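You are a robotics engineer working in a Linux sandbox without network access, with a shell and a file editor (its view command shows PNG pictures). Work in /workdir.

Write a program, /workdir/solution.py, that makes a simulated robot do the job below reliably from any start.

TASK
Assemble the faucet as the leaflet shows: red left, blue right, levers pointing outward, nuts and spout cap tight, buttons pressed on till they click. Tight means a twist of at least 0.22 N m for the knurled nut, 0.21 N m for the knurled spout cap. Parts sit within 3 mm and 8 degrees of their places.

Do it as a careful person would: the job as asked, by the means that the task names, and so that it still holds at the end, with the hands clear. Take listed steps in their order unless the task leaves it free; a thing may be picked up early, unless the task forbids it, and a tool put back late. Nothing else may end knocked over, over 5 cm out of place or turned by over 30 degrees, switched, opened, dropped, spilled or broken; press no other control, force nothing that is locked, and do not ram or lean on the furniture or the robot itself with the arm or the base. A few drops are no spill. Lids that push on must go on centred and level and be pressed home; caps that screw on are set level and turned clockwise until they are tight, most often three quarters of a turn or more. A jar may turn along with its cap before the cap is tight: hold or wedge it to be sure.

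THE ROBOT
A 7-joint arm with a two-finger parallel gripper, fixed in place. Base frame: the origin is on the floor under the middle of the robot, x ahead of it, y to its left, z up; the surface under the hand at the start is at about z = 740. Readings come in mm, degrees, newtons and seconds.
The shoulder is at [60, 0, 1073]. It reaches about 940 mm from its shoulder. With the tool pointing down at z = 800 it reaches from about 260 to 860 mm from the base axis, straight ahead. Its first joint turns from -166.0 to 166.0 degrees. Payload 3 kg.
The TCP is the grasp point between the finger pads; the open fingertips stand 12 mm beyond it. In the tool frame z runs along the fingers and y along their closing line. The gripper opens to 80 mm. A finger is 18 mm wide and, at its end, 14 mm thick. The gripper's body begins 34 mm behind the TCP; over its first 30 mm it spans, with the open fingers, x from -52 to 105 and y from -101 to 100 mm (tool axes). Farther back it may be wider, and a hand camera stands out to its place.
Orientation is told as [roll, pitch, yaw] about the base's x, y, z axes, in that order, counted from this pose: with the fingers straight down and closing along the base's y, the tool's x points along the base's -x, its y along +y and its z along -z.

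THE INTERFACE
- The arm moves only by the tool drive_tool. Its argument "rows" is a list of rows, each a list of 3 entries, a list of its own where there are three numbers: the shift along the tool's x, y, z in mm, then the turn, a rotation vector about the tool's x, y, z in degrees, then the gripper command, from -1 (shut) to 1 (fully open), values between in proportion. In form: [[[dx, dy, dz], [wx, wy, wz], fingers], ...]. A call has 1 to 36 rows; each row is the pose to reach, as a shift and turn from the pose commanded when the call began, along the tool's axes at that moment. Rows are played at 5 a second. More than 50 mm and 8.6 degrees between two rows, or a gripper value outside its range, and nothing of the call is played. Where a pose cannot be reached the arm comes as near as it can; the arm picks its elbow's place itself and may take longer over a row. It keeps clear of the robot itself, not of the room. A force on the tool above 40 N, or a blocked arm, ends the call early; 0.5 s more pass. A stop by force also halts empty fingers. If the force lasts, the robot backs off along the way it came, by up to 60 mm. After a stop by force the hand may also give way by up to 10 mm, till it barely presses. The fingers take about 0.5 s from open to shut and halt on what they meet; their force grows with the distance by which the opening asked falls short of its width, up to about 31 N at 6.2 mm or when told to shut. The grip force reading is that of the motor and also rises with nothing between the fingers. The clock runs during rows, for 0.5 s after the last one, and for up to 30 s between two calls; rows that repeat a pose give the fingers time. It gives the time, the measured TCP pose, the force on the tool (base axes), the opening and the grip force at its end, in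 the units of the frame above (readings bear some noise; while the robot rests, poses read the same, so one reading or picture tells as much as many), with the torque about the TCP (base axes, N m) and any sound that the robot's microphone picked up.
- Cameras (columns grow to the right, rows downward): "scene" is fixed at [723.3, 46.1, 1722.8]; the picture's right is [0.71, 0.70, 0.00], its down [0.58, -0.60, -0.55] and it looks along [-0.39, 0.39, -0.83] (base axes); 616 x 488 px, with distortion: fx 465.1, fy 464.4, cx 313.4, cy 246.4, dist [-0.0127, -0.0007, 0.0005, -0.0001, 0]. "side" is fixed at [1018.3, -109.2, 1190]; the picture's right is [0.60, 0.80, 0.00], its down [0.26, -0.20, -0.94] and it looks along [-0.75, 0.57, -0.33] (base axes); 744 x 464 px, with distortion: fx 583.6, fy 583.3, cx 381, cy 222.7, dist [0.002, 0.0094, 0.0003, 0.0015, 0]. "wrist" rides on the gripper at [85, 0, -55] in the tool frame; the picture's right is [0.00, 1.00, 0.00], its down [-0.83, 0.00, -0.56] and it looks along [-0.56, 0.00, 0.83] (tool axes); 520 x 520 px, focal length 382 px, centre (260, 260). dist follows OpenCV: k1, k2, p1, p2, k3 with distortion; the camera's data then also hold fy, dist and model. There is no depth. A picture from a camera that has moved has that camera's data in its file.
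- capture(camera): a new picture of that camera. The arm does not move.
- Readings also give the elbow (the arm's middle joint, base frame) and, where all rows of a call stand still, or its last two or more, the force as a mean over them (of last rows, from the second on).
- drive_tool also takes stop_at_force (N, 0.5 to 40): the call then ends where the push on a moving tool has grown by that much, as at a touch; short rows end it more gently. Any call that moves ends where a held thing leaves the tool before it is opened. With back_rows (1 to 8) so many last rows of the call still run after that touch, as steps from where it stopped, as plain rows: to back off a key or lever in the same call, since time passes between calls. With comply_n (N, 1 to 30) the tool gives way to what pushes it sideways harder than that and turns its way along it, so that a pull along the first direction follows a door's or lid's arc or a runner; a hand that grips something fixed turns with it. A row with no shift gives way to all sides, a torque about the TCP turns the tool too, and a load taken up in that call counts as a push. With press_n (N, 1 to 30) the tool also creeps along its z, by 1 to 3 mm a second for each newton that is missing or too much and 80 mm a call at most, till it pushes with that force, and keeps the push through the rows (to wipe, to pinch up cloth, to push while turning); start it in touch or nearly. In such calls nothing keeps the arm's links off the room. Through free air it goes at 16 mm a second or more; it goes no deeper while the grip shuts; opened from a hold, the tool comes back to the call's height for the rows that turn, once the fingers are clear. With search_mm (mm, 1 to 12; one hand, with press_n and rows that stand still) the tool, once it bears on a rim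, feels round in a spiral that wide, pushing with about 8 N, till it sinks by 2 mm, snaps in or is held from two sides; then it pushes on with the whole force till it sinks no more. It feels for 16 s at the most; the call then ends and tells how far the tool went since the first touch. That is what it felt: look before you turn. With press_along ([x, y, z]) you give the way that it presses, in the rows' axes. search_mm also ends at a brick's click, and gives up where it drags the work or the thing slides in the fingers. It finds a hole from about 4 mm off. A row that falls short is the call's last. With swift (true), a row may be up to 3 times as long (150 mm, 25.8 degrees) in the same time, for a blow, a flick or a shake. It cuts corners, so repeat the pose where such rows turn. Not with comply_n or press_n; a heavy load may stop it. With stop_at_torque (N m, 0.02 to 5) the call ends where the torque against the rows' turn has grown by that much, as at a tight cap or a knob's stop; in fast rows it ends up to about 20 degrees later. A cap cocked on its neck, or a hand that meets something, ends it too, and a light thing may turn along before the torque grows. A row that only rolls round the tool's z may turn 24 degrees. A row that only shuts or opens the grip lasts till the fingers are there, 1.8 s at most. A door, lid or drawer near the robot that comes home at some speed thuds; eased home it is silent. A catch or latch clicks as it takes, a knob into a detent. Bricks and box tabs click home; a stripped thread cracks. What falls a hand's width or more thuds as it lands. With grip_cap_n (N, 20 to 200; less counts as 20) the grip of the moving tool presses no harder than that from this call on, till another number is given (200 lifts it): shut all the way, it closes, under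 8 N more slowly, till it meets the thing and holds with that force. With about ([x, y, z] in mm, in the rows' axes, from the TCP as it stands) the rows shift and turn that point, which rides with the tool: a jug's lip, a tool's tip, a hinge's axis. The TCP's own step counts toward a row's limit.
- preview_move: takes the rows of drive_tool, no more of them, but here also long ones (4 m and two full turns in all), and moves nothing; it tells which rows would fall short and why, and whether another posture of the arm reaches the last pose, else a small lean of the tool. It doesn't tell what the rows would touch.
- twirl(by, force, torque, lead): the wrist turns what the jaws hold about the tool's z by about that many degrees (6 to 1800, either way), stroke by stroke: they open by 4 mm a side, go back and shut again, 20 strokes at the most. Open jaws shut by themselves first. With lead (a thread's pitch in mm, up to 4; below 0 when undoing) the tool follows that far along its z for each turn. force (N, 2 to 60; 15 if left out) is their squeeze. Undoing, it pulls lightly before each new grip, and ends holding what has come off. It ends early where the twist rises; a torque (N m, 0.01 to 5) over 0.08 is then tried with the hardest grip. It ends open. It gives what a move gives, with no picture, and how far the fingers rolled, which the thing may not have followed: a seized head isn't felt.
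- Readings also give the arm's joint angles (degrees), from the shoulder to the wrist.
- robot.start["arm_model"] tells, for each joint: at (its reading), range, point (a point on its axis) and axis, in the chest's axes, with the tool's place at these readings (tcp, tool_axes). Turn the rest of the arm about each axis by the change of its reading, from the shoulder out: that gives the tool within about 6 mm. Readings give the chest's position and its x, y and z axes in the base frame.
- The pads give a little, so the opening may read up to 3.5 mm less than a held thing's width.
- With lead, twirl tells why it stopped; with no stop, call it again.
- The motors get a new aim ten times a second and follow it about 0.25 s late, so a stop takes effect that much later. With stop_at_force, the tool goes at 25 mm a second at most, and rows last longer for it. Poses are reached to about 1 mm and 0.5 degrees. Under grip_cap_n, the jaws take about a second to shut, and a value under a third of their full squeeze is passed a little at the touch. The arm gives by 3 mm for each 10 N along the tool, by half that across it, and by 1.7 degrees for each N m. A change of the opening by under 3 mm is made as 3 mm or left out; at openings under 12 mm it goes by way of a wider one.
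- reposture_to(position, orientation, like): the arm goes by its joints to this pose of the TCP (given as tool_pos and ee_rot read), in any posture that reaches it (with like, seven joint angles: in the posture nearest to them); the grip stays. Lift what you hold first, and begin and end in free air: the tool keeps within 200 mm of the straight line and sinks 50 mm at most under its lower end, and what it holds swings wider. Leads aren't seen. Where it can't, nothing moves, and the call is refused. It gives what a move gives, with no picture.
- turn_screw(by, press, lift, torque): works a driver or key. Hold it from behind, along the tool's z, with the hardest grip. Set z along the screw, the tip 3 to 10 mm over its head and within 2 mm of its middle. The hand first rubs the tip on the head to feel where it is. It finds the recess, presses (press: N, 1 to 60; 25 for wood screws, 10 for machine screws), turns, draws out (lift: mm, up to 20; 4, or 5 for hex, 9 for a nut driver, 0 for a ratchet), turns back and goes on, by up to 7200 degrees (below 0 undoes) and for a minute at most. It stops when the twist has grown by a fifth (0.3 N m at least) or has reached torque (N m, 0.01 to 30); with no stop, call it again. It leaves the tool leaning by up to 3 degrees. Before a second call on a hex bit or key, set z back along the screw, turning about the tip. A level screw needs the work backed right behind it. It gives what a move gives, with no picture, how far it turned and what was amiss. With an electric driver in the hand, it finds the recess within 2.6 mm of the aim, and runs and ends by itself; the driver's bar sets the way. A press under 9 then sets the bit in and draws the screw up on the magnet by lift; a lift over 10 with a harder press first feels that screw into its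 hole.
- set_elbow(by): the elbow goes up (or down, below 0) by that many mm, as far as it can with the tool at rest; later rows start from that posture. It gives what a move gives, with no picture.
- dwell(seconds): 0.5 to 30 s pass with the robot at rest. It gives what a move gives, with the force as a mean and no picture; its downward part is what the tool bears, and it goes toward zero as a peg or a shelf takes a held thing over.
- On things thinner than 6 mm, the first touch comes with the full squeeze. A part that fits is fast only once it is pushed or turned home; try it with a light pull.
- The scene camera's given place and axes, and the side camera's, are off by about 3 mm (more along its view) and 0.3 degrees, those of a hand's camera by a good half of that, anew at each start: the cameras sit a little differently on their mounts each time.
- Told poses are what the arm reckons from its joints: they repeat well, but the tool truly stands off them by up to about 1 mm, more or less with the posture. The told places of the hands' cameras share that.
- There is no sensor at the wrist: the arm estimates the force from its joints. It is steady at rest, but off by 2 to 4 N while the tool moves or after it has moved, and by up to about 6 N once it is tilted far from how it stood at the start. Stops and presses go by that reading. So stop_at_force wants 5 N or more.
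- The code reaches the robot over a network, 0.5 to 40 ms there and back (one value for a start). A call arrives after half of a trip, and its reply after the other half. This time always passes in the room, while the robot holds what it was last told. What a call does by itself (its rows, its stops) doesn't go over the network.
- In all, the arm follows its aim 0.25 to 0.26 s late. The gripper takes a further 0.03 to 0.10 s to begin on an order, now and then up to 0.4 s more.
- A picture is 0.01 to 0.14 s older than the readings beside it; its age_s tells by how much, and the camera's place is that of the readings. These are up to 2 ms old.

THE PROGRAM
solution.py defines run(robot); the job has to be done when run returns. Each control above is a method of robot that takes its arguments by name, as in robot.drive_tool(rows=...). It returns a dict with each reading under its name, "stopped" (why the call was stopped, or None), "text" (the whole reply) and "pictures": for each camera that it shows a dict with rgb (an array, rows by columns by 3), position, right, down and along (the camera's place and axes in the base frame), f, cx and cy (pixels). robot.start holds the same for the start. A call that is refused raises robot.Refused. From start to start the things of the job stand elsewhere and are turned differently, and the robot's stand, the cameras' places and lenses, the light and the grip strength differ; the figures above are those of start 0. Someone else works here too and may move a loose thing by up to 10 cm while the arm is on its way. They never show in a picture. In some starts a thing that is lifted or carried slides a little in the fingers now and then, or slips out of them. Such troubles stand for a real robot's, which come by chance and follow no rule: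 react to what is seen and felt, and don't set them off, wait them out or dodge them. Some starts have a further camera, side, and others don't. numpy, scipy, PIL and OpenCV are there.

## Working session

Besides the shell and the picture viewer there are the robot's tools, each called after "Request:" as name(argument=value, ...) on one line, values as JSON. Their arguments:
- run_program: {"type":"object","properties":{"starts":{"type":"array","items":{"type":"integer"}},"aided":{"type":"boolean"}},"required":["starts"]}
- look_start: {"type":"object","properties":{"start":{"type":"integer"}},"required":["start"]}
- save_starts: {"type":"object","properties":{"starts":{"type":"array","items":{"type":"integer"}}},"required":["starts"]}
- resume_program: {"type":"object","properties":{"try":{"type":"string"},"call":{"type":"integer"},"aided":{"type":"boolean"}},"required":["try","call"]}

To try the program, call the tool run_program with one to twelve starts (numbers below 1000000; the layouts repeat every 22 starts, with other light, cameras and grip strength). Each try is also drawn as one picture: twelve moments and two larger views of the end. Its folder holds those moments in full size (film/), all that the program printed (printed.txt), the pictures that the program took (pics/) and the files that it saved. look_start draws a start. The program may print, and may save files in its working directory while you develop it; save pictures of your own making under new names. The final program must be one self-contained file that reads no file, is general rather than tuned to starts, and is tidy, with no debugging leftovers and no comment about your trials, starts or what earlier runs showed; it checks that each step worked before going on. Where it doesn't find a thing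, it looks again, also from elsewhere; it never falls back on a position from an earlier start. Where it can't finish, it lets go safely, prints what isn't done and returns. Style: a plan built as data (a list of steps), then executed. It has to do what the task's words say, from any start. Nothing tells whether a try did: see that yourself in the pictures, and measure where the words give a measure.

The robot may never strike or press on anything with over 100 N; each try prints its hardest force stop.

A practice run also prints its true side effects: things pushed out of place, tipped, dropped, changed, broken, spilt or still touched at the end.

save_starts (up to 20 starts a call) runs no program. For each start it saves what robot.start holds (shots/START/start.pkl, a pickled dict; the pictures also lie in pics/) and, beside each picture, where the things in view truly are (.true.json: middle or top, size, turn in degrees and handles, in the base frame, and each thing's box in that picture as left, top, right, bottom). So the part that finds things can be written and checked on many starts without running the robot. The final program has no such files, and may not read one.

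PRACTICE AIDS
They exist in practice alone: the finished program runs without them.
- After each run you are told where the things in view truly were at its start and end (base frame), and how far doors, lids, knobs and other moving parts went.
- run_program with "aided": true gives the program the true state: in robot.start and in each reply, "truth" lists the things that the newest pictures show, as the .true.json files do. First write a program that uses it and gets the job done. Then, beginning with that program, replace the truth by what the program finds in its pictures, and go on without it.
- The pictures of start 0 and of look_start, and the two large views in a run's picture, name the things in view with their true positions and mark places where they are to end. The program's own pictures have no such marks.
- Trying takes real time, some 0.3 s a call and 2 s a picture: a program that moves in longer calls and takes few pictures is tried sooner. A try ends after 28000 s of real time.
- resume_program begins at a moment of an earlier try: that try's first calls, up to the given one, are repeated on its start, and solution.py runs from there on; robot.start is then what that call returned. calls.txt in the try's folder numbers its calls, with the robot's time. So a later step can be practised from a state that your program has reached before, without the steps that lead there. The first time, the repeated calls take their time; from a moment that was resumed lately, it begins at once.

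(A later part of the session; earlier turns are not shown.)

```bash
cd /workdir; cat src/e_parts* src/f_room* src/g_move*
```

```text
# ------------------------------------------------------------------------------- finding things

COUNTS = {"nut": 2, "ring": 3, "bell": 2, "red cartridge": 1, "blue cartridge": 1, "red button": 1,
          "blue button": 1, "spout": 1, "lever": 2, "cap": 1, "tray": 1, "rod": 1}

# A way for a thing to rest: its poses about the spot where its round core is sought, that core,
# the yaws to try, and the spread of its pose along and about its own axes.
Stance = namedtuple("Stance", "kind poses core yaws doubt")
LEVEL, UPRIGHT, LOOSE = (3, 3, 0.3, 0, 0, 0), (3, 3, 0.3, 0, 0, 6), (3, 3, 3, 4, 4, 4)


def cartridge_stances(colour):
    kind = f"{colour} cartridge"
    standing = Shape(SHAPES[kind].solids[:2], [circle(10, 30), circle(3, 80)])
    body = Shape([lathed([(9, 3), (12, 10), (9, 17)], colour)])
    lying = [frame((-15, 0, 10), pitch=90) @ frame(yaw=90)]
    return [Stance(kind, [frame(), frame(6 * UP)], standing, range(0, 180, 10), (3, 3, 1, 0.5, 0.5, 8)),
            Stance(kind, lying, body, range(0, 360, 6), (3, 0.3, 3, 0.5, 4, 0))]


STANCES = [
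    *[Stance(kind, [frame()], SHAPES[kind], [0], LEVEL)
      for kind in ("ring", "nut", "bell", "cap", "red button", "blue button")],
    Stance("lever", [frame()], Shape([LEVER_HUB], [circle(12.15, 18)]), range(0, 360, 4), UPRIGHT),
    *cartridge_stances("red"), *cartridge_stances("blue"),
    Stance("spout", [frame(top * UP, pitch=pitch) @ frame(-46 * UP) for top, pitch in ((50.5, 18.5), (52, 2))],
           Shape([lathed([(18.5, 49), (17.1, 51)])], [circle(16.8, 51), circle(8.2, 51)]), range(0, 360, 4), LOOSE),
    Stance("tray", [frame((25.5, -65, 0)), frame((-29.5, -65, 0))], Shape([lathed([(10.5, 18.4), (10.5, 18.5)])]),
           range(0, 360, 3), (3, 3, 0, 0, 0, 2)),
    Stance("rod", [frame((-78.4, 0, 2.5), pitch=86.5)], Shape([lathed([(5, 2), (8.5, 7), (5, 12)])]),
           range(0, 360, 3), (0.3, 3, 3, 4, 0.3, 0)),
]
CELL = 36.0
GLIMPSED, FAINT, LIKELY, CLEAR = 0.2, 0.3, 0.4, 0.45
USUAL, NOVEL = 0.1, 0.08
TOPPLING_TILTS = {"rod": [(0, 65)], "spout": [(-15, 12), (-15, 20), (7, 92), (0, 122)]}
BASES = ("deck", "tray")


def views_of(point, views, most=4):
    """The views that show the point, the steepest first."""
    showing = [view for view in views if view.shows(point + lattice([-10, 10], [-10, 10], [0])).sum() >= 3]
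    return sorted(showing, key=lambda view: unit(point - view.eye)[2])[:most]


def busy_cells(middles, views):
    """Those of the cells where something stands out from the wood, each with its views."""
    cells = []
    for middle in middles:
        near = views_of(middle, views, 3)
        around = middle + level_shifts(CELL / 2, 9, (10, 45))
        if near and np.median([view.busy.at(view.project(around)).max() for view in near]) > 0.06:
            cells.append((middle, near))
    return cells


def core_peaks(stance, cells, taken):
    """The best spot for the stance's core in each cell, best first, away from what is known."""
    peaks, relief = [], Relief(taken, 3)
    for middle, views in cells:
        shifts = level_shifts(CELL / 2, 2.0)
        shifts = shifts[relief.depth(middle + shifts + stance.core.middle) < -3]
        if len(shifts):
            peaks.append(sweep(stance.core, [frame(middle)], views, shifts))
    kept = []
    for mark, pose in sorted(peaks, key=by_mark, reverse=True):
        if mark > 0.1 and all(np.linalg.norm(pose[:3, 3] - other[:3, 3]) > 15 for other in kept):
            kept.append(pose)
    return kept


def settle_stance(stance, spot, views, others):
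    """The mark and the thing, if its core is at about this spot."""
    shape = SHAPES[stance.kind]
    views = views_of(spot[:3, 3] + stance.core.middle, views)
    poses = [spot @ frame(yaw=yaw) @ pose for yaw in stance.yaws for pose in stance.poses]
    _, pose = sweep(shape, poses, views[:2] if len(poses) > 50 else views, level_shifts(4.5, 1.5))
    thing = Thing(stance.kind, fit(shape, pose, views, stance.doubt, others), stance.doubt)
    return marks_of(shape, thing.pose, views, others=others)[0], thing


def overlap(first, second):
    def pokes(one, other):
        middles = carry(inverse(other.pose) @ one.pose, [solid.middle for solid in one.shape.solids])
        return any((solid.distance(middles) < 0).any() for solid in other.shape.solids)

    return pokes(first, second) or pokes(second, first)


def search(kind, wanted, cells, views, known):
    """Up to so many things of a kind, each with its mark, that the views show in the cells besides the known ones."""
    taken = [thing for thing in known if "tray" not in (kind, thing.kind) or thing.kind in ("deck", "leaflet")]
    found = []
    if kind == "rod":
        trays = search("tray", 1, cells, views, [thing for thing in known if thing.kind != "tray"])
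        found = [(mark, Thing(kind, tray.pose @ frame(6 * UP), (2, 2, 0.5, 1.5, 1.5, 0))) for mark, tray in trays]

    def best(least):
        chosen = []
        for mark, thing in sorted(found, key=by_mark, reverse=True):
            if mark >= least and not any(overlap(thing, other) for other in [one for _, one in chosen] + taken):
                chosen.append((mark, thing))
        return chosen[:wanted]

    for stance in STANCES:
        if stance.kind == kind and len(best(CLEAR)) < wanted:
            for tries, spot in enumerate(core_peaks(stance, cells, taken)[:wanted + 7]):
                found.append(settle_stance(stance, spot, views, known))
                if len(best(CLEAR)) == wanted and (tries > wanted or len(stance.yaws) > 1):
                    break
    return best(FAINT)


def laid_down(kind, attitude):
    """The part so turned, with its middle over the origin and its lowest point on it."""
    shape = SHAPES[kind]
    return shifted(attitude, -np.append(carry(attitude, shape.middle)[:2], carry(attitude, shape.corners)[:, 2].min()))


def rests_of(kind):
    """Ways to let go of the part on the table, each with its doubt afterwards.

    The usual ones come first; then ever more tilted ones, from which it topples."""
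    usual = [([stance.poses[0]], stance.doubt) for stance in STANCES if stance.kind == kind]
    tilts = [] if len(usual) > 1 else TOPPLING_TILTS.get(kind, [(0, 25), (0, 55), (0, 90)])
    sides = (1, -1) if keyed(kind) else [1]
    return usual + [([laid_down(kind, frame(pitch=pitch, roll=side * roll)) for side in sides], None)
                    for pitch, roll in tilts]


def attitudes(kind):
    """Coarse poses for all the ways in which the part may lie."""
    if kind in ("lever", "spout"):
        return [frame(yaw=yaw, pitch=pitch, roll=roll) for yaw, pitch, roll in
                lattice(range(0, 360, 8), [0], range(0, 360, 30))]
    step = 10 if SHAPES[kind].radius > 40 else 15
    return [frame(yaw=yaw, pitch=pitch) for pitch in range(0, 181, step) for yaw in
            np.linspace(0, 360, max(round(360 / step * np.sin(np.radians(pitch))), 1), endpoint=False)]


def novelty(view, known, size):
    """How full of strong edges that belong to nothing known a patch of that size round each pixel is."""
    strength = view.strong_edges()
    for thing in known:
        cv2.polylines(strength, [view.pixels(carry(thing.pose, line)) for line in thing.shape.lines], False, 0, 7)
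        for solid in thing.shape.solids:
            hull = cv2.convexHull(view.pixels(carry(thing.pose, solid.corners)))
            cv2.polylines(strength, [hull], True, 0, 7)
            if thing.kind not in BASES or solid in FITTINGS:
                cv2.fillConvexPoly(strength, hull, 0)
    return cv2.blur(strength, (round(size / view.pixel_size(view.on_plane(view.centre, TABLE_Z))),) * 2)


def novel_places(size, middles, views, known):
    """Round each middle, the spots just over the table, tray or deck where something new shows; the newest first."""
    ground = Relief([thing for thing in known if thing.kind in BASES], 0)
    maps, places = {view: novelty(view, known, size) for view in views}, []
    for middle in middles:
        spots = middle + lattice(*[span(1.5 * CELL, 3)] * 2, range(4, 135, 5))
        spots, near = spots[abs(ground.depth(spots) + 24) < 22], views_of(middle, views, 3)
        if len(near) > 1:
            values = np.array([sample(maps[view], view.project(spots)) for view in near])
            hidden = ~np.array([view.shows(spots) for view in near])
            values = np.where(hidden.sum(0) > len(near) - 2, 0, (values + hidden).min(0))
            if values.max() > NOVEL:
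                places.append((values.max(), spots[values > 0.55 * values.max()], near))
    return sorted(places, key=by_mark, reverse=True)


def symmetries(kind):
    """The turns that leave a part looking the same."""
    step = 360 if kind in ("lever", "spout") else 180 if "cartridge" in kind else 10
    return np.array([frame(yaw=yaw) for yaw in range(0, 360, step)])


def keyed(kind):
    return len(symmetries(kind)) < 3


def angle_between(kind, first, second):
    turns = (inverse(first) @ second @ symmetries(kind))[:, :3, :3]
    return np.degrees(Rotation.from_matrix(turns).magnitude().min())


def levelled(part):
    """A part with a flat foot that seems to stand nearly upright does stand upright."""
    if tilt_of(part.pose) < 8 and part.kind != "spout":
        part.put(frame(part.pose[:3, 3], bearing(part.pose[:3, 0])))
        part.doubt = (3, 3, 1.5, 0, 0, 6 * keyed(part.kind))
    return part


def search_tumbled(kind, last_place, middles, views, known):
    """Marks and poses for a part that lies anyhow, near its last place or where something new shows."""
    shape, found = SHAPES[kind], []
    spins = range(0, 180, 10) if "cartridge" in kind else [0]
    places = novel_places(1.6 * min(shape.hub.radius, 30), middles, views, known)[:6]
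    places.append((0, last_place + lattice(span(21, 3), span(21, 3), span(8, 4)), views_of(last_place, views, 3)))
    for _, spots, near in places:
        poses = [shifted(pose, spots.mean(0) - carry(pose, shape.hub.middle)) for pose in attitudes(kind)]
        guesses = [sweep(shape, [pose], near, spots - spots.mean(0), rough=2) for pose in poses]
        tried = []
        for _, pose in sorted(guesses, key=by_mark, reverse=True):
            if len(tried) < 8 and all(angle_between(kind, pose, other) > 25 for other in tried):
                tried.append(pose)
        for pose in tried:
            pose = climb(shape, pose, near, known)
            _, pose = sweep(shape, [pose @ frame(yaw=spin) for spin in spins], near, np.zeros((1, 3)))
            thing = levelled(Thing(kind, fit(shape, pose, near, LOOSE, known, frame(carry(pose, shape.middle))), LOOSE))
            met = [other for other in known if other.kind not in BASES and overlap(thing, other)]
            if thing.low[2] > TABLE_Z - 7 and not any(other.seated or other.kind in (kind, "leaflet") for other in met):
                others = [other for other in known if other not in met]
                found.append((marks_of(shape, thing.pose, near, others=others)[0] - 0.05 * len(met), thing))
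    return sorted(found, key=by_mark, reverse=True)
# ---------------------------------------------------------------------------------------- room

class Thing:
    """doubt is how loosely its pose is known, along and about its own axes: None once it is lost."""

    def __init__(self, kind, pose, doubt=None):
        self.kind, self.shape, self.doubt = kind, SHAPES[kind], doubt
        self.seated, self.wound, self.failed_grips = False, 0.0, []
        self.put(pose)

    def put(self, pose):
        self.pose, self.middle = pose, carry(pose, self.shape.middle)
        corners = carry(pose, self.shape.corners)
        self.low, self.high = corners.min(0), corners.max(0)
        self.patches = {}

    def patch(self, margin):
        """Its heights on a millimetre grid, widened by the margin, and the grid's first corner."""
        corner = np.floor(self.low[:2]).astype(int) - margin - 1
        if margin not in self.patches and margin:
            disk = cv2.getStructuringElement(cv2.MORPH_ELLIPSE, (2 * margin + 1,) * 2)
            self.patches[margin] = cv2.dilate(np.pad(self.patch(0)[0], margin), disk)
        elif margin not in self.patches:
            heights = np.zeros(np.ceil(self.high[:2]).astype(int) + 2 - corner, np.float32)
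            for solid in self.shape.solids:
                cells = carry(self.pose, solid.corners)[:, :2] - corner
                i, j = lattice(*map(np.arange, cells.min(0).astype(int), cells.max(0) + 1)).astype(int).T
                heights[i, j] = np.maximum(heights[i, j], solid.tops(self.pose, corner + np.column_stack([i, j])))
            self.patches[0] = heights
        return self.patches[margin], corner


class Relief:
    """How high the things stand, seen from above and widened by a margin."""

    def __init__(self, things, margin, floor=TABLE_Z):
        patches = [thing.patch(margin) for thing in things] or [(np.zeros((1, 1)), np.zeros(2, int))]
        self.floor, self.corner = floor, np.min([corner for _, corner in patches], 0) - 1
        self.size = np.max([corner + patch.shape for patch, corner in patches], 0) + 1 - self.corner
        self.heights = np.zeros(self.size, np.float32)
        for patch, corner in patches:
            i, j = corner - self.corner
            window = self.heights[i:i + patch.shape[0], j:j + patch.shape[1]]
            np.maximum(window, patch, out=window)

    def depth(self, points):
        """How far each point lies under it."""
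        i, j = (np.clip(points[..., k] - self.corner[k] + 0.5, 0, self.size[k] - 1).astype(np.int32) for k in (0, 1))
        return np.maximum(self.heights[i, j], self.floor) - points[..., 2]


@lru_cache(maxsize=12)
def relief_of(placed_things, margin, floor):
    return Relief([thing for thing, _ in placed_things], margin, floor)


def deck_guesses(view):
    """Poses of the deck, best first, that put one of its brass fittings on a brass patch."""
    middles, areas = view.blobs("brass", 5)
    spots = view.on_plane(middles[np.argsort(-areas)], TABLE_Z + DECK_HEIGHT + 13) - 13 * UP
    guesses = []
    for spot in spots[abs(np.hypot(*spots[:, :2].T) - 600) < 300][:12]:
        poses = [frame(spot, bearing(spot) - 90 + angle) for angle in span(60, 3)]
        shifts = lattice(span(112, 4), span(16, 4), [0])
        guesses.append(max((sweep(DECK_FROM_AFAR, [pose], [view], shifts @ pose[:3, :3].T) for pose in poses),
                           key=by_mark))
    return sorted(guesses, key=by_mark, reverse=True)


def find_leaflet(deck, views):
    shifts = lattice(span(250, 5), span(140, 5), [0]) @ deck[:3, :3].T
    _, pose = sweep(LEAFLET, yawed(deck @ frame((0, 220, -DECK_HEIGHT)), span(24, 2)), views, shifts)
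    pose = fit(LEAFLET, pose, views, [5, 5, 0, 0, 0, 2])
    return marks_of(LEAFLET, pose, views)[0], pose
# ---------------------------------------------------------------------------- moving and looking

TALLEST_LOOSE = TABLE_Z + 90
MOST_STRAIN = 2.8


class Mover:
    """Takes the hand, and what it holds, from place to place without touching what is known."""

    def __init__(self, robot):
        self.arm = Arm(robot)
        self.deck = self.leaflet = self.work_area = None
        self.loose = []
        self.held = self.grip = None

    def things(self, but=None):
        return [thing for thing in (self.deck, self.leaflet, *self.loose) if thing not in (None, but, self.held)]

    def relief(self, margin, but=None, floor=TABLE_Z):
        return relief_of(tuple((thing, thing.pose.tobytes()) for thing in self.things(but)), margin, floor)

    def rise(self, poses, opening, margin, but=None, floor=TABLE_Z, load=(), tucked=False):
        """How far each pose has to rise for the arm to pass over the things, widened by the margin.

        Tucked fingers may be under the rim of the deck."""
        relief, fingers = self.relief(margin, but, floor), riding(poses, finger_skin(round(opening)))
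        depths = [relief.depth(fingers), relief.depth(riding(poses, BODY_SKIN)) + 2,
                  self.relief(22, but).depth(self.arm.link_points(poses)) + 5,
                  relief.depth(riding(poses, np.reshape(load, (-1, 3))))]
        if tucked:
            x, y, z = np.moveaxis(carry(inverse(self.deck.pose), fingers), -1, 0)
            depths[0][(abs(x) < 130) & (abs(y) > 22) & (abs(y - 6.5) < 53.5 + margin) & (z < -20)] = -1
        return np.concatenate(depths, 1).max(1)

    def walled(self, poses):
        """Whether the hand or the wrist stands out beyond the table's ends or its back, where walls may be."""
        if self.deck is None:
            return np.zeros(len(poses), bool)
        points = np.concatenate([riding(poses, BODY_SKIN[::7]), self.arm.link_points(poses)], 1)
        x, y, _ = np.moveaxis(carry(inverse(self.deck.pose), points), -1, 0)
        return ((abs(x) > TABLE_HALF_LENGTH + 45) | (y > TABLE_BACK + 15)).any(1)

    def routes(self, goal):
        """Ways to the goal, the easiest first, that turn as the last joint allows."""
        start, shoulder = self.arm.pose, self.arm.shoulder
        first, last = tool_angles(start), tool_angles(goal)
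        swing = wrap(bearing(goal[:3, 3] - shoulder) - bearing(start[:3, 3] - shoulder))
        unwinding = self.arm.reading["joint angles"][6] - posture_for(shoulder, goal[None]).twist[0]
        last[0] = wrap(last[0], first[0] + swing + unwinding)
        count = int(max(np.linalg.norm(goal[:3, 3] - start[:3, 3]) / 32, np.abs(last - first).max() / 6)) + 2
        routes = []
        for ease in (0.0, 0.4, 0.8):
            route = []
            for share in np.linspace(0, 1, count):
                origin = start[:3, 3] + share * (goal[:3, 3] - start[:3, 3])
                angles = first + share * (last - first)
                pull = ease * np.sin(np.pi * share)
                outward = (origin - shoulder) * [1, 1, 0]
                route.append(tool_frame(origin + pull * (540 * unit(outward) - outward),
                                        angles[0], *(1 - pull) * angles[1:]))
            routes.append(self.raised(np.array(route)))
        return sorted(routes, key=lambda poses: max(self.arm.strain(poses).max(), 0.5) + self.walled(poses).sum())

    def raised(self, route):
        """The route, as high as it has to be, with one rise and one fall."""
        load = carry(inverse(self.grip.grasp), self.held.shape.corners[::3]) if self.held else ()
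        needed = route[:, 2, 3] + np.maximum(self.rise(route, self.arm.opening, 22, None, TALLEST_LOOSE, load) + 12, 0)
        route[:, 2, 3] = np.minimum(np.maximum.accumulate(needed), np.maximum.accumulate(needed[::-1])[::-1])
        route[:, 2, 3] = maximum_filter1d(route[:, 2, 3], 5)
        return route

    def way_to(self, goal, then=()):
        """Waypoints to the goal, if the arm can follow them and then the further poses."""
        for route in self.routes(goal)[:2]:
            way = [route[0], *route, route[-1], goal]
            if self.arm.can_follow(way + list(then)):
                return way
        return None

    def go(self, way, step=45.0):
        stop = self.arm.follow(way, step=min(step, 36) if self.held else step)
        if stop:
            raise Trouble(f"the arm was stopped on its way: {stop}")

    def go_to_one_of(self, goals, then=lambda index: ()):
        """Goes to the first goal that the arm can reach, if need be from a fresh posture, and tells which."""
        for fresh in (False, True):
            if fresh and len(goals):
                self.refresh_posture(goals[0])
            for index, goal in enumerate(goals):
                way = self.way_to(goal, then(index))
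                if way:
                    self.go(way)
                    return index
        return None

    def rise_to(self, height):
        self.arm.follow([shifted(self.arm.pose, max(height - self.arm.pose[2, 3], 0) * UP)], step=35)

    def refresh_posture(self, goal):
        """Goes by the joints to an easy pose, high up and facing the goal."""
        azimuth = float(np.clip(bearing(goal[:3, 3] - self.arm.shoulder), -100, 100))
        self.rise_to(1120)
        origin = self.arm.shoulder + 460 * towards(azimuth) + 50 * UP
        self.arm.reposture(tool_frame(origin, azimuth), like=[azimuth, -10, 0, 110, 0, 80, -45])

    def viewpoints(self, target, distance, slants=(0, 12, 24, 36), liked=0.0, yaws=span(179, 15), but=None):
        """The easiest poses from which the wrist camera has the target in the middle of its picture."""
        choices = lattice(yaws, slants, (0, 50, 120))
        poses = np.array([tool_frame((0, 0, 0), yaw, CAMERA_SLANT - slant) for yaw, slant, _ in choices])
        cameras = poses @ self.arm.mount
        eyes = target - (distance + choices[:, 2:]) * cameras[:, :3, 2]
        poses[:, :3, 3] = eyes - cameras[:, :3, 3]
        strain = self.arm.strain(poses)
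        twist = posture_for(self.arm.shoulder, poses).twist - self.arm.reading["joint angles"][6]
        cost = 3 * strain + abs(choices[:, 1] - liked) / 15 + abs(twist) / 120 + choices[:, 2] / 15
        free = np.flatnonzero((strain < 0.8) & (self.rise(poses, 80.0, 14) < -12) & ~self.walled(poses))
        found = []
        for index in free[np.argsort(cost[free])]:
            around = target + lattice([-14, 14], [-14, 14], [0]) + 35 * unit(eyes[index] - target)
            hidden = np.any([thing.shape.hides(thing.pose, eyes[index], around) for thing in self.things(but)]
                            or [[False]], 0)
            found.append((hidden.sum(), poses[index]))
            if sum(not hidden for hidden, _ in found) == 6:
                break
        return [pose for _, pose in sorted(found, key=by_mark)[:6]]

    def look(self, target, distance, **wishes):
        """A list of one view of the target, or of none where the hand cannot get a sight of it."""
        if self.go_to_one_of(self.viewpoints(target, distance, **wishes)) is None:
            return []
        if self.arm.opening < 78:
            self.arm.open(80)
        return [self.arm.photograph()]
```

```bash
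cd /workdir; cat src/h_survey* src/i_grasp*
```

```text
class Surveyor(Mover):
    """Finds the deck, what stands round it, and the parts."""

    def find_deck(self):
        """From the fixed camera if it can; else it swings the arm and looks again, with the hand's too."""
        arm = self.arm
        views = [View(arm.robot.start["pictures"]["scene"])]
        heading = bearing(arm.pose[:3, 3])
        for swing in (-40, 40, -80, 80, 0):
            for view in views:
                for mark, guess in deck_guesses(view)[:2]:
                    if mark > 0.4 and self.confirm_deck(guess):
                        return
            azimuth = np.clip(heading + swing, -110, 110)
            self.go_to_one_of([tool_frame(480 * towards(azimuth) + 1150 * UP, azimuth)])
            views = [arm.photograph(), arm.fixed_view()]
        raise Trouble("the deck was not found")

    def confirm_deck(self, guess):
        views = self.look(guess[:3, 3], 400)
        mark, pose = sweep(DECK, yawed(guess, span(4, 1)), views, level_shifts(30, 1.5))
        if mark >= 0.3:
            self.deck = Thing("deck", fit(DECK, pose, views, [3, 3, 0, 0, 0, 1]))
        return mark >= 0.3

    def find_leaflet(self):
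        for attempt in range(3):
            views = [self.arm.fixed_view()]
            mark, pose = find_leaflet(self.deck.pose, views)
            if mark < 0.35:
                views = self.look(carry(self.deck.pose, [100 * (attempt - 1), 220, 0]), 480, liked=20)
                mark, pose = find_leaflet(self.deck.pose, views)
            if mark >= 0.35:
                self.leaflet = Thing("leaflet", pose)
                return

    def calibrate(self):
        """Looks at the deck from all round, near and far, to place both it and the wrist camera."""
        deck, views = self.deck.pose, []
        for turn, x, distance, slant in ((-90, -102, 180, 34), (-90, 0, 300, 0), (0, 102, 180, 34), (0, -102, 190, 5),
                                         (90, -102, 180, 34), (90, 102, 190, 5), (180, 102, 180, 34),
                                         (180, 0, 300, 10)):
            views += self.look(carry(deck, [x, -10, 13]), distance, slants=(slant, 20), liked=slant,
                               yaws=bearing(deck[:3, 3]) + turn + span(30, 10), but=self.deck)
        deck, self.arm.mount = fit_deck_and_mount(deck, self.arm.mount, views)
        self.deck.put(frame(deck[:3, 3], bearing(deck[:3, 0])))
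        if marks_of(DECK, self.deck.pose, views)[0] < 0.5:
            raise Trouble("the pictures of the deck do not agree")

    def missing(self):
        counts = {kind: count - sum(thing.kind == kind for thing in self.loose) for kind, count in COUNTS.items()}
        return {kind: count for kind, count in counts.items() if count > 0}

    def on_table(self, spots):
        x, y, _ = carry(inverse(self.deck.pose), spots).T
        return spots[(abs(x) < TABLE_HALF_LENGTH - 20) & (y > TABLE_FRONT - 20) & (y < TABLE_BACK - 60)]

    def table_cells(self, views, middles):
        covers = [carry(self.deck.pose, DECK_TOP)]
        covers += [carry(self.leaflet.pose, LEAFLET.corners)] if self.leaflet else []
        return busy_cells(middles, [view.without(covers) for view in views])

    def overviews(self):
        """Views of the whole table and the spots to search in them; then with more views from other places."""
        views = []
        for front, back, first in ((-150, 130, 450), (-90, 80, 360)):
            row = np.arange(-first, first + 1, 180)
            for x, y in [(x, front) for x in row] + [(x, back) for x in row[::-1]]:
                views += self.look(carry(self.deck.pose, [x, y, -DECK_HEIGHT]), 400, slants=(0, 12, 24, 36, 48))
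            yield views, self.on_table(self.deck.pose[:3, 3] - DECK_HEIGHT * UP + level_shifts(800, CELL))

    def survey(self):
        """Searches the table for the things that are not accounted for."""
        for views, middles in self.overviews():
            cells = self.table_cells(views, middles)
            for kind, count in self.missing().items():
                self.loose += [thing for _, thing in search(kind, count, cells, views, self.things())]
            if not self.missing():
                return

    def take_stock(self):
        self.find_deck()
        self.find_leaflet()
        self.calibrate()
        self.survey()
        middles = np.array([thing.middle[:2] for thing in self.things()], np.float32)
        self.work_area = cv2.convexHull(middles)

    def search_rounds(self, spot):
        """Views and the spots to search in them: round one place, then everywhere."""
        target, views = spot + self.relief(0).depth(spot) * UP, []
        for turn, slant in ((0, 0), (-80, 28), (80, 28)):
            views += self.look(target, 290, slants=(0, 14, 28, 42), liked=slant,
                               yaws=bearing(spot) + turn + span(60, 15))
        yield views, self.on_table(spot + level_shifts(150, CELL))
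        yield from self.overviews()

    def sightings(self, part, views, middles):
        """Places that may hold the part, the likeliest first, each as the ways in which it may lie."""
        kind, known, coarse = part.kind, self.things(), np.array([3 * CELL, 3 * CELL, 1])
        cells, blocks = self.table_cells(views, middles), np.unique((middles / coarse).round(), axis=0) * coarse
        found = [(mark + USUAL, thing) for mark, thing in search(kind, 2, cells, views, known)]
        found += search_tumbled(kind, part.middle, blocks, views, known)
        places = []
        for thing in [thing for mark, thing in sorted(found, key=by_mark, reverse=True) if mark >= FAINT]:
            same = [ways for ways in places if overlap(thing, ways[0])]
            if not same:
                places.append([thing])
            elif all(angle_between(kind, thing.pose, other.pose) > 15 for other in same[0]):
                same[0].append(thing)
        return places[:3]

    def likeliest(self, ways):
        """The one of these ways for a part to lie that close views bear out, or None."""
        self.loose.append(ways[0])
        try:
            views = self.close_views(ways[0], len(ways) > 1)
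        finally:
            self.loose.remove(ways[0])
        marks = [self.recognise(thing, views) + USUAL / 2 * (tilt_of(thing.pose) < 25) for thing in ways]
        return ways[np.argmax(marks)] if max(marks) >= LIKELY else None

    def hunt(self, part):
        """Finds a part that is not where it was."""
        self.loose.remove(part)
        try:
            for views, middles in self.search_rounds(part.middle * [1, 1, 0] + TABLE_Z * UP):
                for thing in filter(None, map(self.likeliest, self.sightings(part, views, middles))):
                    part.put(thing.pose)
                    part.doubt, part.failed_grips = thing.doubt, []
                    return
        finally:
            self.loose.append(part)
        raise Trouble(f"the {part.kind} was not found")

    def close_views(self, part, doubtful=False):
        """One view from close by; two from different sides where the part's height or attitude is in doubt."""
        views = self.look(part.middle, 170, liked=18, but=part)
        if views and (doubtful or part.doubt[2] > 1):
            aside = tool_angles(self.arm.pose)[0] + np.outer([1, -1], range(60, 150, 15)).ravel()
            views += self.look(part.middle, 170, slants=(24, 36, 48), liked=36, yaws=aside, but=part)
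        return views

    def recognise(self, part, views):
        """How well the views show the part at about its place, or 0. If they do, its pose is bettered."""
        others = self.things(part)
        angles = span(9, 3) if any(part.doubt[3:]) else [0]
        poses = [turned(part.pose, angle * UP, part.middle) for angle in angles]
        _, pose = sweep(part.shape, poses, views, level_shifts(6, 0.75), others)
        pose = fit(part.shape, pose, views, part.doubt, others, reaches=(6, 4, 3, 2, 1.5, 1.5))
        mark = marks_of(part.shape, pose, views, others=others)[0]
        if mark < FAINT:
            return 0.0
        part.put(pose)
        return mark
# ------------------------------------------------------------------------------------- grasping

# A way to take a part: the TCP and the ends of the lines that the pads touch, as (x, z) in the part's
# frame; the hand's yaws there and its rolls about the first line; the width between the pads; a cost;
# and the angles by which the closing pads may swing the part round on the table.
Pinch = namedtuple("Pinch", "at lines yaws rolls width cost swings", defaults=[0.0, (0,)])
MAKESHIFT = 3.0


def upright_pinch(z, low, high, width, yaws=(0,), cost=0.0):
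    return Pinch((0, z), [((0, low), (0, high))], yaws, [0], width, cost)


CARTRIDGE_PINCHES = [upright_pinch(67, 52, 72, 8, (0, 90)), upright_pinch(50, 31, 52, 12.5, range(0, 180, 15), 1.0)]
PINCHES = {
    "ring": [upright_pinch(4.5, 0.5, 7.6, 54)],
    "nut": [upright_pinch(20, 1, 19, 41)],
    "bell": [upright_pinch(26, 1, 24, 48.5)],
    "lever": [upright_pinch(15, 1, 16.7, 27, (0, 180)),
              upright_pinch(15, 1, 16.7, 27, [yaw + more for yaw in (0, 180) for more in span(66, 6) if more], 0.3),
              Pinch((22.5, 14), [((0, 2), (0, 16)), ((53, 8), (53, 14))],
                    [yaw + more for yaw in (90, 270) for more in span(15, 5)], [0], 72, MAKESHIFT),
              Pinch((45, 13), [((38, 11), (53, 11))], (0, 180), [0], 10.5, MAKESHIFT, span(45, 15)),
              Pinch((33, 13), [((28, 11), (41, 11))], (0, 180), [0], 9.5, MAKESHIFT, span(45, 15))],
    "spout": [Pinch((31, 31), [((24, 25.3), (38, 30))], (0, 180), (0, -12, 12, -24, 24), 20.5),
              Pinch((47, 35), [((39, 30.6), (55, 39.7))], (0, 180), np.outer([1, -1], range(60, 121, 6)).ravel(), 20,
                    MAKESHIFT)],
    "cap": [upright_pinch(13, 1, 13, 30)],
    "rod": [upright_pinch(83, 74, 83, 14)],
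    "red cartridge": CARTRIDGE_PINCHES, "blue cartridge": CARTRIDGE_PINCHES,
    "red button": [upright_pinch(6, 1, 9.7, 19)], "blue button": [upright_pinch(6, 1, 9.7, 19)],
}
SLACK, FINGER_GAP = 12.0, 1.2

# Ways to leave with a part: a rise, then a pull along the hand's heading together with a change of its lean.
EXITS = [(0, 0, 0), *[(0, pull, 0) for pull in (15, -15, 30, -30)], *lattice([24], (12, -12), (10, -10))]

Grip = namedtuple("Grip", "cost tool grasp width opening exit", defaults=[EXITS[0]])


def grips_on(part, pinch, raises):
    """Ways to take the part as it lies, in groups that hold it alike."""
    at, floor = np.array([pinch.at[0], 0, pinch.at[1]]), max(part.low[2], TABLE_Z) + FINGER_GAP
    ends = np.insert(np.array(pinch.lines, float), 1, 0, axis=2)
    lines, lengths = np.linspace(ends[:, 0], ends[:, 1], 20), np.linalg.norm(ends[:, 1] - ends[:, 0], axis=1)
    for yaw, pitch, roll, swing in lattice(pinch.yaws, range(-180, 180, 5), pinch.rolls, pinch.swings):
        grasp = turned(tool_frame(at, yaw, pitch), roll * unit(ends[0, 1] - ends[0, 0]), ends[0, 0])
        poses = turned(part.pose, swing * UP, carry(part.pose, at)) @ symmetries(part.kind)
        ups = (poses @ grasp)[:, 2, :3]
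        usable = (ups[:, 2] < -0.38) & (abs(ups[:, 1]) < min(abs(ups[:, 1]).min() + 0.06, 0.45))
        while usable.any():
            alike = usable & (np.linalg.norm(ups - ups[usable.argmax()], axis=1) < 0.06)
            usable &= ~alike
            tool, opening = poses[alike][0] @ grasp, min(pinch.width + SLACK + abs(swing) / 2, 80)
            lift = max(floor - carry(tool, finger_skin(opening))[:, 2].min(), 0)
            for aside, higher in lattice((0, -3.5, 3.5, -6.5, 6.5), raises):
                shift = (lift + higher) * UP + aside * unit(np.cross(tool[:3, 1], UP))
                moved = grasp @ frame((shift - (shift @ tool[:3, 1]) * tool[:3, 1]) @ tool[:3, :3])
                x, _, z = np.moveaxis(carry(inverse(moved), lines), -1, 0)
                touch = (np.mean((abs(x) < 8.5) & (z > -7) & (z < 11.7), 0) * lengths).min()
                if touch >= 3.4:
                    cost = (tilt_of(tool @ FINGERS_DOWN) / 70 + 2 * abs(tool[2, 1]) + abs(swing) / 40
                            + (aside / 5) ** 2 + higher / 8 + 2 / touch)
                    yield Grip(pinch.cost + cost, poses[alike] @ moved, moved, pinch.width, opening)


def fouls(shape, grasp, width):
    """Whether more than the pads would touch the part."""
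    points = carry(grasp, np.vstack([finger_skin(width + 3.5, 2.5) * [1.25, 1, 1], BODY_SKIN + 1.5 * UP]))
    points = points[np.linalg.norm(points - shape.middle, axis=1) < shape.radius + 1]
    return any((solid.distance(points) < 0.4).any() for solid in shape.solids)


def backed(tool, length):
    """The pose so much higher up that the pads stay in their planes."""
    return shifted(tool, length * unit(UP - tool[2, 1] * tool[:3, 1]))


def way_out(tool, rise, pull, lean):
    """The poses of an exit; from the last one the way up is free."""
    raised, heading = shifted(tool, rise * UP), unit(np.cross(tool[:3, 1], UP))
    return np.array([shifted(turned(raised, share * lean * tool[:3, 1], raised[:3, 3]), share * pull * heading)
                     for share in (0, 0.5, 1)])


def grasp_in(view, shape, grasp):
    """The grasp that the view shows, if that clearly differs from the one expected."""
    tool, down = view.tool, backed(view.tool, -1)[:3, 3] - view.tool[:3, 3]
    taken, pivot = tool @ inverse(grasp), tool.copy()
    pivot[:3, :3] = np.column_stack([np.cross(tool[:3, 1], down), tool[:3, 1], down])
    best = marks_of(shape, fit(shape, taken, [view], (0.03, 0.3, 0.05, 0.1, 0.2, 0.1), pivot=pivot), [view])[0]
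    swings = [([angle for angle in span(24, 3) if abs(angle) > 3], 0.2)] * (shape is not SHAPES["rod"])
    for angles, better in [([0], 0.1), *swings]:
        swung = [turned(taken, angle * tool[:3, 1], tool[:3, 3]) for angle in angles]
        pose = sweep(shape, swung, [view], np.outer(np.arange(-2, 14, 0.5), down))[1]
        pose = fit(shape, pose, [view], (0.03, 0.3, 0.5, 0.1, 0.2 if len(angles) == 1 else 1, 0.1), pivot=pivot)
        mark = marks_of(shape, pose, [view])[0]
        if mark > max(best + better, 0.4):
            best, grasp = mark, inverse(pose) @ tool
    return grasp


def rod_tip_in(view, grasp):
    """The grasp of the rod, swung to where the view shows its shaft to end."""
    tool, end = view.tool, Shape([lathed([(2.5, 0), (2.5, 7)])])
    if abs(grasp[2, 2]) < 0.9:
        return grasp
    angles, aside = span(9, 0.25), np.outer(span(1, 0.25), tool[:3, 1])
    poses = [turned(tool @ inverse(grasp), angle * tool[:3, 1], tool[:3, 3]) for angle in angles]
    marks = np.array([marks_of(end, pose, [view], aside) - marks_of(end, pose @ frame(-9 * UP), [view], aside)
                      for pose in poses]).max(1)
    clear = marks.max() > max(CLEAR, marks[angles == 0][0] + 0.05)
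    return inverse(poses[marks.argmax()]) @ tool if clear else grasp
```

```bash
cd /workdir; cat src/j_handle* src/l_run*
```

```text
class Handler(Surveyor):
    """Picks parts up and sets them down."""

    def effort(self, poses, opening, but=None, drop=0.0, tucked=False):
        """What it costs to stand at each pose, or up to drop above it, and how far above that is."""
        lifts = np.maximum(self.rise(poses, opening, 3, but, tucked=tucked), 0)
        costs = np.full(len(poses), np.inf)
        free = (lifts <= drop) & ~self.walled(poses)
        if free.any():
            poses = np.array([shifted(pose, lift * UP) for pose, lift in zip(poses[free], lifts[free])])
            strain = self.arm.strain(poses)
            cramped = sum(self.rise(poses, opening, margin, but, tucked=tucked) > 6 for margin in (7, 13))
            costs[free] = np.where(strain > MOST_STRAIN, np.inf, 3 * strain + 0.4 * cramped + 0.04 * lifts[free])
        return costs, lifts

    def releases(self, part, grip, goals, drop):
        """Costs and poses of the hand for letting go of the part at or just over a goal, the easiest first."""
        tools = np.reshape([goal @ symmetries(part.kind) @ grip.grasp for goal in goals], (-1, 4, 4))
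        tools = tools[tools[:, 2, 2] < -0.3]
        costs, lifts = self.effort(tools, grip.width + 8, part, drop) if len(tools) else ([], [])
        return [(costs[k], shifted(tools[k], lifts[k] * UP)) for k in np.argsort(costs) if np.isfinite(costs[k])]

    def approaches(self, part, group, near_deck):
        """The grips of a group that are in the clear: from above, or from the side under the deck's rim."""
        tools = group.tool[self.rise(group.tool, group.opening, 3, part, tucked=near_deck) <= 0]
        load = carry(inverse(group.grasp), part.shape.corners[::2])
        rim = relief_of(((self.deck, self.deck.pose.tobytes()),), 2, 0)
        exits = [way for way in EXITS if part.high[2] + way[0] < self.deck.pose[2, 3] - 20] if near_deck else []
        for way in (exits or EXITS[:1]) if len(tools) else ():
            costs = self.effort(tools, group.opening, part, tucked=any(way))[0] + abs(way[1]) / 50 + way[0] / 80
            costs += abs(posture_for(self.arm.shoulder, tools).twist - self.arm.reading["joint angles"][6]) / 600
            for failed in part.failed_grips:
                costs += 2.5 * (np.linalg.norm((tools - failed)[:, :3] * [30, 30, 30, 1], axis=(1, 2)) < 12)
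            paths = np.array([way_out(tool, *way) for tool in tools])
            if near_deck:
                costs += 3 * np.maximum(self.arm.strain(paths[:, -1]) - self.arm.strain(tools), 0)
                costs[rim.depth(riding(paths[:, -1], load)).max(1) > 0] = np.inf
            for k in [k for k in np.argsort(costs) if np.isfinite(costs[k])][:4]:
                if not any(way) or (self.rise(paths[k, -1:], group.opening, 1)[0] <= 0 and
                                    self.rise(paths[k, 1:], group.opening, 1, tucked=True).max() <= 0):
                    yield group._replace(cost=group.cost + costs[k], tool=tools[k], exit=way)

    def grips_for(self, part, goals, drop, makeshift=False):
        """Unlike grips with which the part can be both taken and put at a goal, the easiest first."""
        groups = [group for pinch in PINCHES[part.kind] if makeshift or pinch.cost < MAKESHIFT
                  for group in grips_on(part, pinch, (0, 4, 7.5) if makeshift else [0])]
        if not groups:
            return []
        near_deck = part.low[2] < TABLE_Z + 5 and Relief([self.deck], 45, 0).depth(part.middle) > 0
        strains = self.arm.strain(np.concatenate([group.tool for group in groups]))
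        strains = np.minimum.reduceat(strains, np.cumsum([0] + [len(group.tool) for group in groups[:-1]]))
        found = []
        for least, group in sorted(((group.cost + 3 * strain, group) for group, strain in zip(groups, strains)
                                    if strain <= MOST_STRAIN), key=by_mark):
            if least > min((grip.cost for grip in found), default=np.inf) + (0 if len(found) > 8 else 1.5):
                break
            grips = list(self.approaches(part, group, near_deck))
            if grips and not (fouls(part.shape, group.grasp, group.width) or
                              fouls(part.shape, inverse(part.pose) @ group.tool[0], group.opening - 6)):
                for cost, _ in self.releases(part, group, goals, drop)[:1]:
                    found += [grip._replace(cost=grip.cost + cost) for grip in grips]
        chosen = []
        for grip in sorted(found, key=by_mark):
            if len(chosen) < 8 and all(np.linalg.norm(difference(grip.tool, other.tool)[1]) > 9 for other in chosen):
                chosen.append(grip)
        return chosen

    def inspect(self, part):
        """Views of the part from close by; it is looked for if it is no longer there."""
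        for _ in range(3):
            if part.doubt:
                views = self.close_views(part)
                if not views or self.recognise(part, views):
                    return views
            self.hunt(part)
        raise Trouble(f"the {part.kind} is not where it seemed to be")

    def check_place(self, part, views):
        """Sees from just above whether the part is still where the views showed it, and betters its pose."""
        close, others = [self.arm.photograph()], self.things(part)
        pose = fit(part.shape, part.pose, close + views, part.doubt, others)
        mark = marks_of(part.shape, pose, close, others=others)[0]
        elsewhere = self.recognise(part, close)
        if max(mark, elsewhere) < GLIMPSED + 0.05:
            part.doubt = None
            raise Trouble(f"the {part.kind} is gone from under the hand")
        if elsewhere < mark + 0.15:
            part.put(pose)
        elif np.linalg.norm(part.middle - carry(pose, part.shape.middle)) > 4.5:
            raise Trouble(f"the {part.kind} has moved")

    def pick(self, part, views, grips):
        """Takes the part with the first of the grips that the arm can reach. Tells whether there was one."""
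        arm = self.arm
        ways = [[*way_out(grip.tool, *grip.exit)[::-1], grip.tool] for grip in grips]
        hovers = [shifted(way[0], max(part.high[2] + 30 - way[0][2, 3], 42) * UP) for way in ways]
        index = self.go_to_one_of(hovers, lambda index: ways[index])
        if index is None:
            return False
        grip, before = grips[index], part.pose
        arm.open(max(grip.opening, 50))
        self.check_place(part, views)
        tool = part.pose @ inverse(before) @ grip.tool
        arm.fingers = grip.opening / 40 - 1
        raised, _, outer = way_out(tool, *grip.exit)
        self.go([backed(outer, max(part.high[2] - outer[2, 3], 0) + 17)] * 2)
        stop = arm.follow([outer, raised, tool], step=4, stop_at_force=8)
        if stop and np.linalg.norm(arm.pose[:3, 3] - tool[:3, 3]) > 2.5:
            part.failed_grips.append(grip.tool)
            raise Trouble(f"the fingers met something on their way to the {part.kind}")
        if not stop:
            arm.settle(tool, 0.8)
        arm.open(0)
        shift, turn = difference(tool, arm.pose)
        self.held = part
        self.grip = grip._replace(grasp=nudged(grip.grasp, np.append(shift, turn) * [1, 0, 1, 0, 1, 0]))
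        self.feel_load()
        raised, _, outer = way_out(shifted(arm.pose, 4 * UP), *grip.exit)
        self.go([raised, outer, shifted(outer, 21 * UP)], step=12)
        self.go([shifted(arm.pose, 25 * UP)])
        if part.kind == "rod":
            self.go([shifted(arm.pose, 30 * UP)])
            self.check_grasp()
        return True

    def feel_load(self):
        if not -4 < self.arm.opening - self.grip.width < 2.5:
            raise Trouble(f"the fingers stand at {self.arm.opening:.0f} mm, so they do not hold the {self.held.kind}")

    def check_grasp(self):
        """Sees whether the part has slid down or swung round in the fingers."""
        view = self.arm.photograph()
        self.feel_load()
        grasp = grasp_in(view, self.held.shape, self.grip.grasp)
        self.grip = self.grip._replace(grasp=rod_tip_in(view, grasp) if self.held.kind == "rod" else grasp)

    def held_pose(self, tool=None):
        return (self.arm.pose if tool is None else tool) @ inverse(self.grip.grasp)

    def let_go(self):
        arm = self.arm
        self.held.put(self.held_pose())
        self.held = None
        arm.open(self.grip.width + 8)
        arm.follow([backed(arm.pose, 10), backed(arm.pose, 28), shifted(backed(arm.pose, 28), 12 * UP)])

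    def bring(self, goals, entry, drop):
        """Takes the held part to just above the height of entry. Gives the hand's pose for letting go."""
        part = self.held
        releases = [pose for _, pose in self.releases(part, self.grip, goals, drop)[:6]]
        heights = [entry - carry(self.held_pose(pose), part.shape.corners)[:, 2].min() for pose in releases]
        index = self.go_to_one_of([shifted(pose, (height + 17) * UP) for pose, height in zip(releases, heights)],
                                  lambda index: [releases[index]])
        if index is None:
            raise Trouble(f"the {part.kind} cannot be put there as it is held")
        meant = self.held_pose(releases[index])
        self.check_grasp()
        release = meant @ self.grip.grasp
        self.arm.settle(shifted(release, (heights[index] + 7) * UP))
        return release

    def lower(self, release):
        """Goes down to the pose, by feel. Tells how far above it the hand was held up."""
        stop = self.arm.follow([shifted(release, -0.5 * UP)], step=3, stop_at_force=7)
        self.feel_load()
        return self.arm.pose[2, 3] - release[2, 3] if stop else 0.0

    def free_spots(self, part):
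        """Open places on the table, between the things that stand on it, at an easy reach."""
        spots = carry(self.deck.pose, lattice(span(450, 25), span(250, 25), [-DECK_HEIGHT]))
        spots = spots[[cv2.pointPolygonTest(self.work_area, tuple(spot[:2]), True) > 25 for spot in spots]]
        room = sum(self.relief(margin, part).depth(spots) < 1 for margin in (45, 70, 100, 130))
        cost = abs(np.linalg.norm((spots - self.arm.shoulder)[:, :2], axis=1) - 560) / 60 - room
        chosen = []
        for k in np.argsort(cost):
            if room[k] and len(chosen) < 3 and all(np.linalg.norm(spots[k] - spot) > 80 for spot in chosen):
                chosen.append(spots[k])
        return chosen

    def resting_poses(self, part, rests):
        """Poses for the part, resting like that at the open places, clear of the other things."""
        yaws = range(0, 360, 45) if keyed(part.kind) or tilt_of(rests[0]) > 5 else [0]
        poses = [frame(spot, yaw) @ rest for spot in self.free_spots(part) for yaw in yaws for rest in rests]
        relief = self.relief(15, part, 0)
        return [pose for pose in poses if relief.depth(carry(pose, part.shape.corners)).max() < 0][:16 * len(rests)]

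    def put_down(self, goals, doubt):
        part = self.held
        below = np.vstack([carry(goal, part.shape.corners) for goal in goals]) * [1, 1, 0]
        self.lower(self.bring(goals, self.relief(0).depth(below).max(), 2.0))
        self.let_go()
        part.doubt = doubt

    def set_aside(self):
        """Puts the held part at an open place, or else back where it came from."""
        part = self.held
        for rests, doubt in rests_of(part.kind):
            goals = self.resting_poses(part, rests)
            if self.releases(part, self.grip, goals, 2.0):
                return self.put_down(goals, doubt)
        return self.put_down([part.pose], part.doubt or LOOSE)
def run(robot):
    fitter, steps = Fitter(robot), list(PLAN)
    try:
        fitter.take_stock()
        while steps:
            fitter.carry_out(steps[0])
            print(f"{steps.pop(0).name}: done")
    except (Trouble, robot.Refused) as trouble:
        print(f"Stopped: {trouble}. Not done: {', '.join(step.name for step in steps)}.")
        fitter.recover()
    fitter.rise_to(CLEAR_HEIGHT)
```

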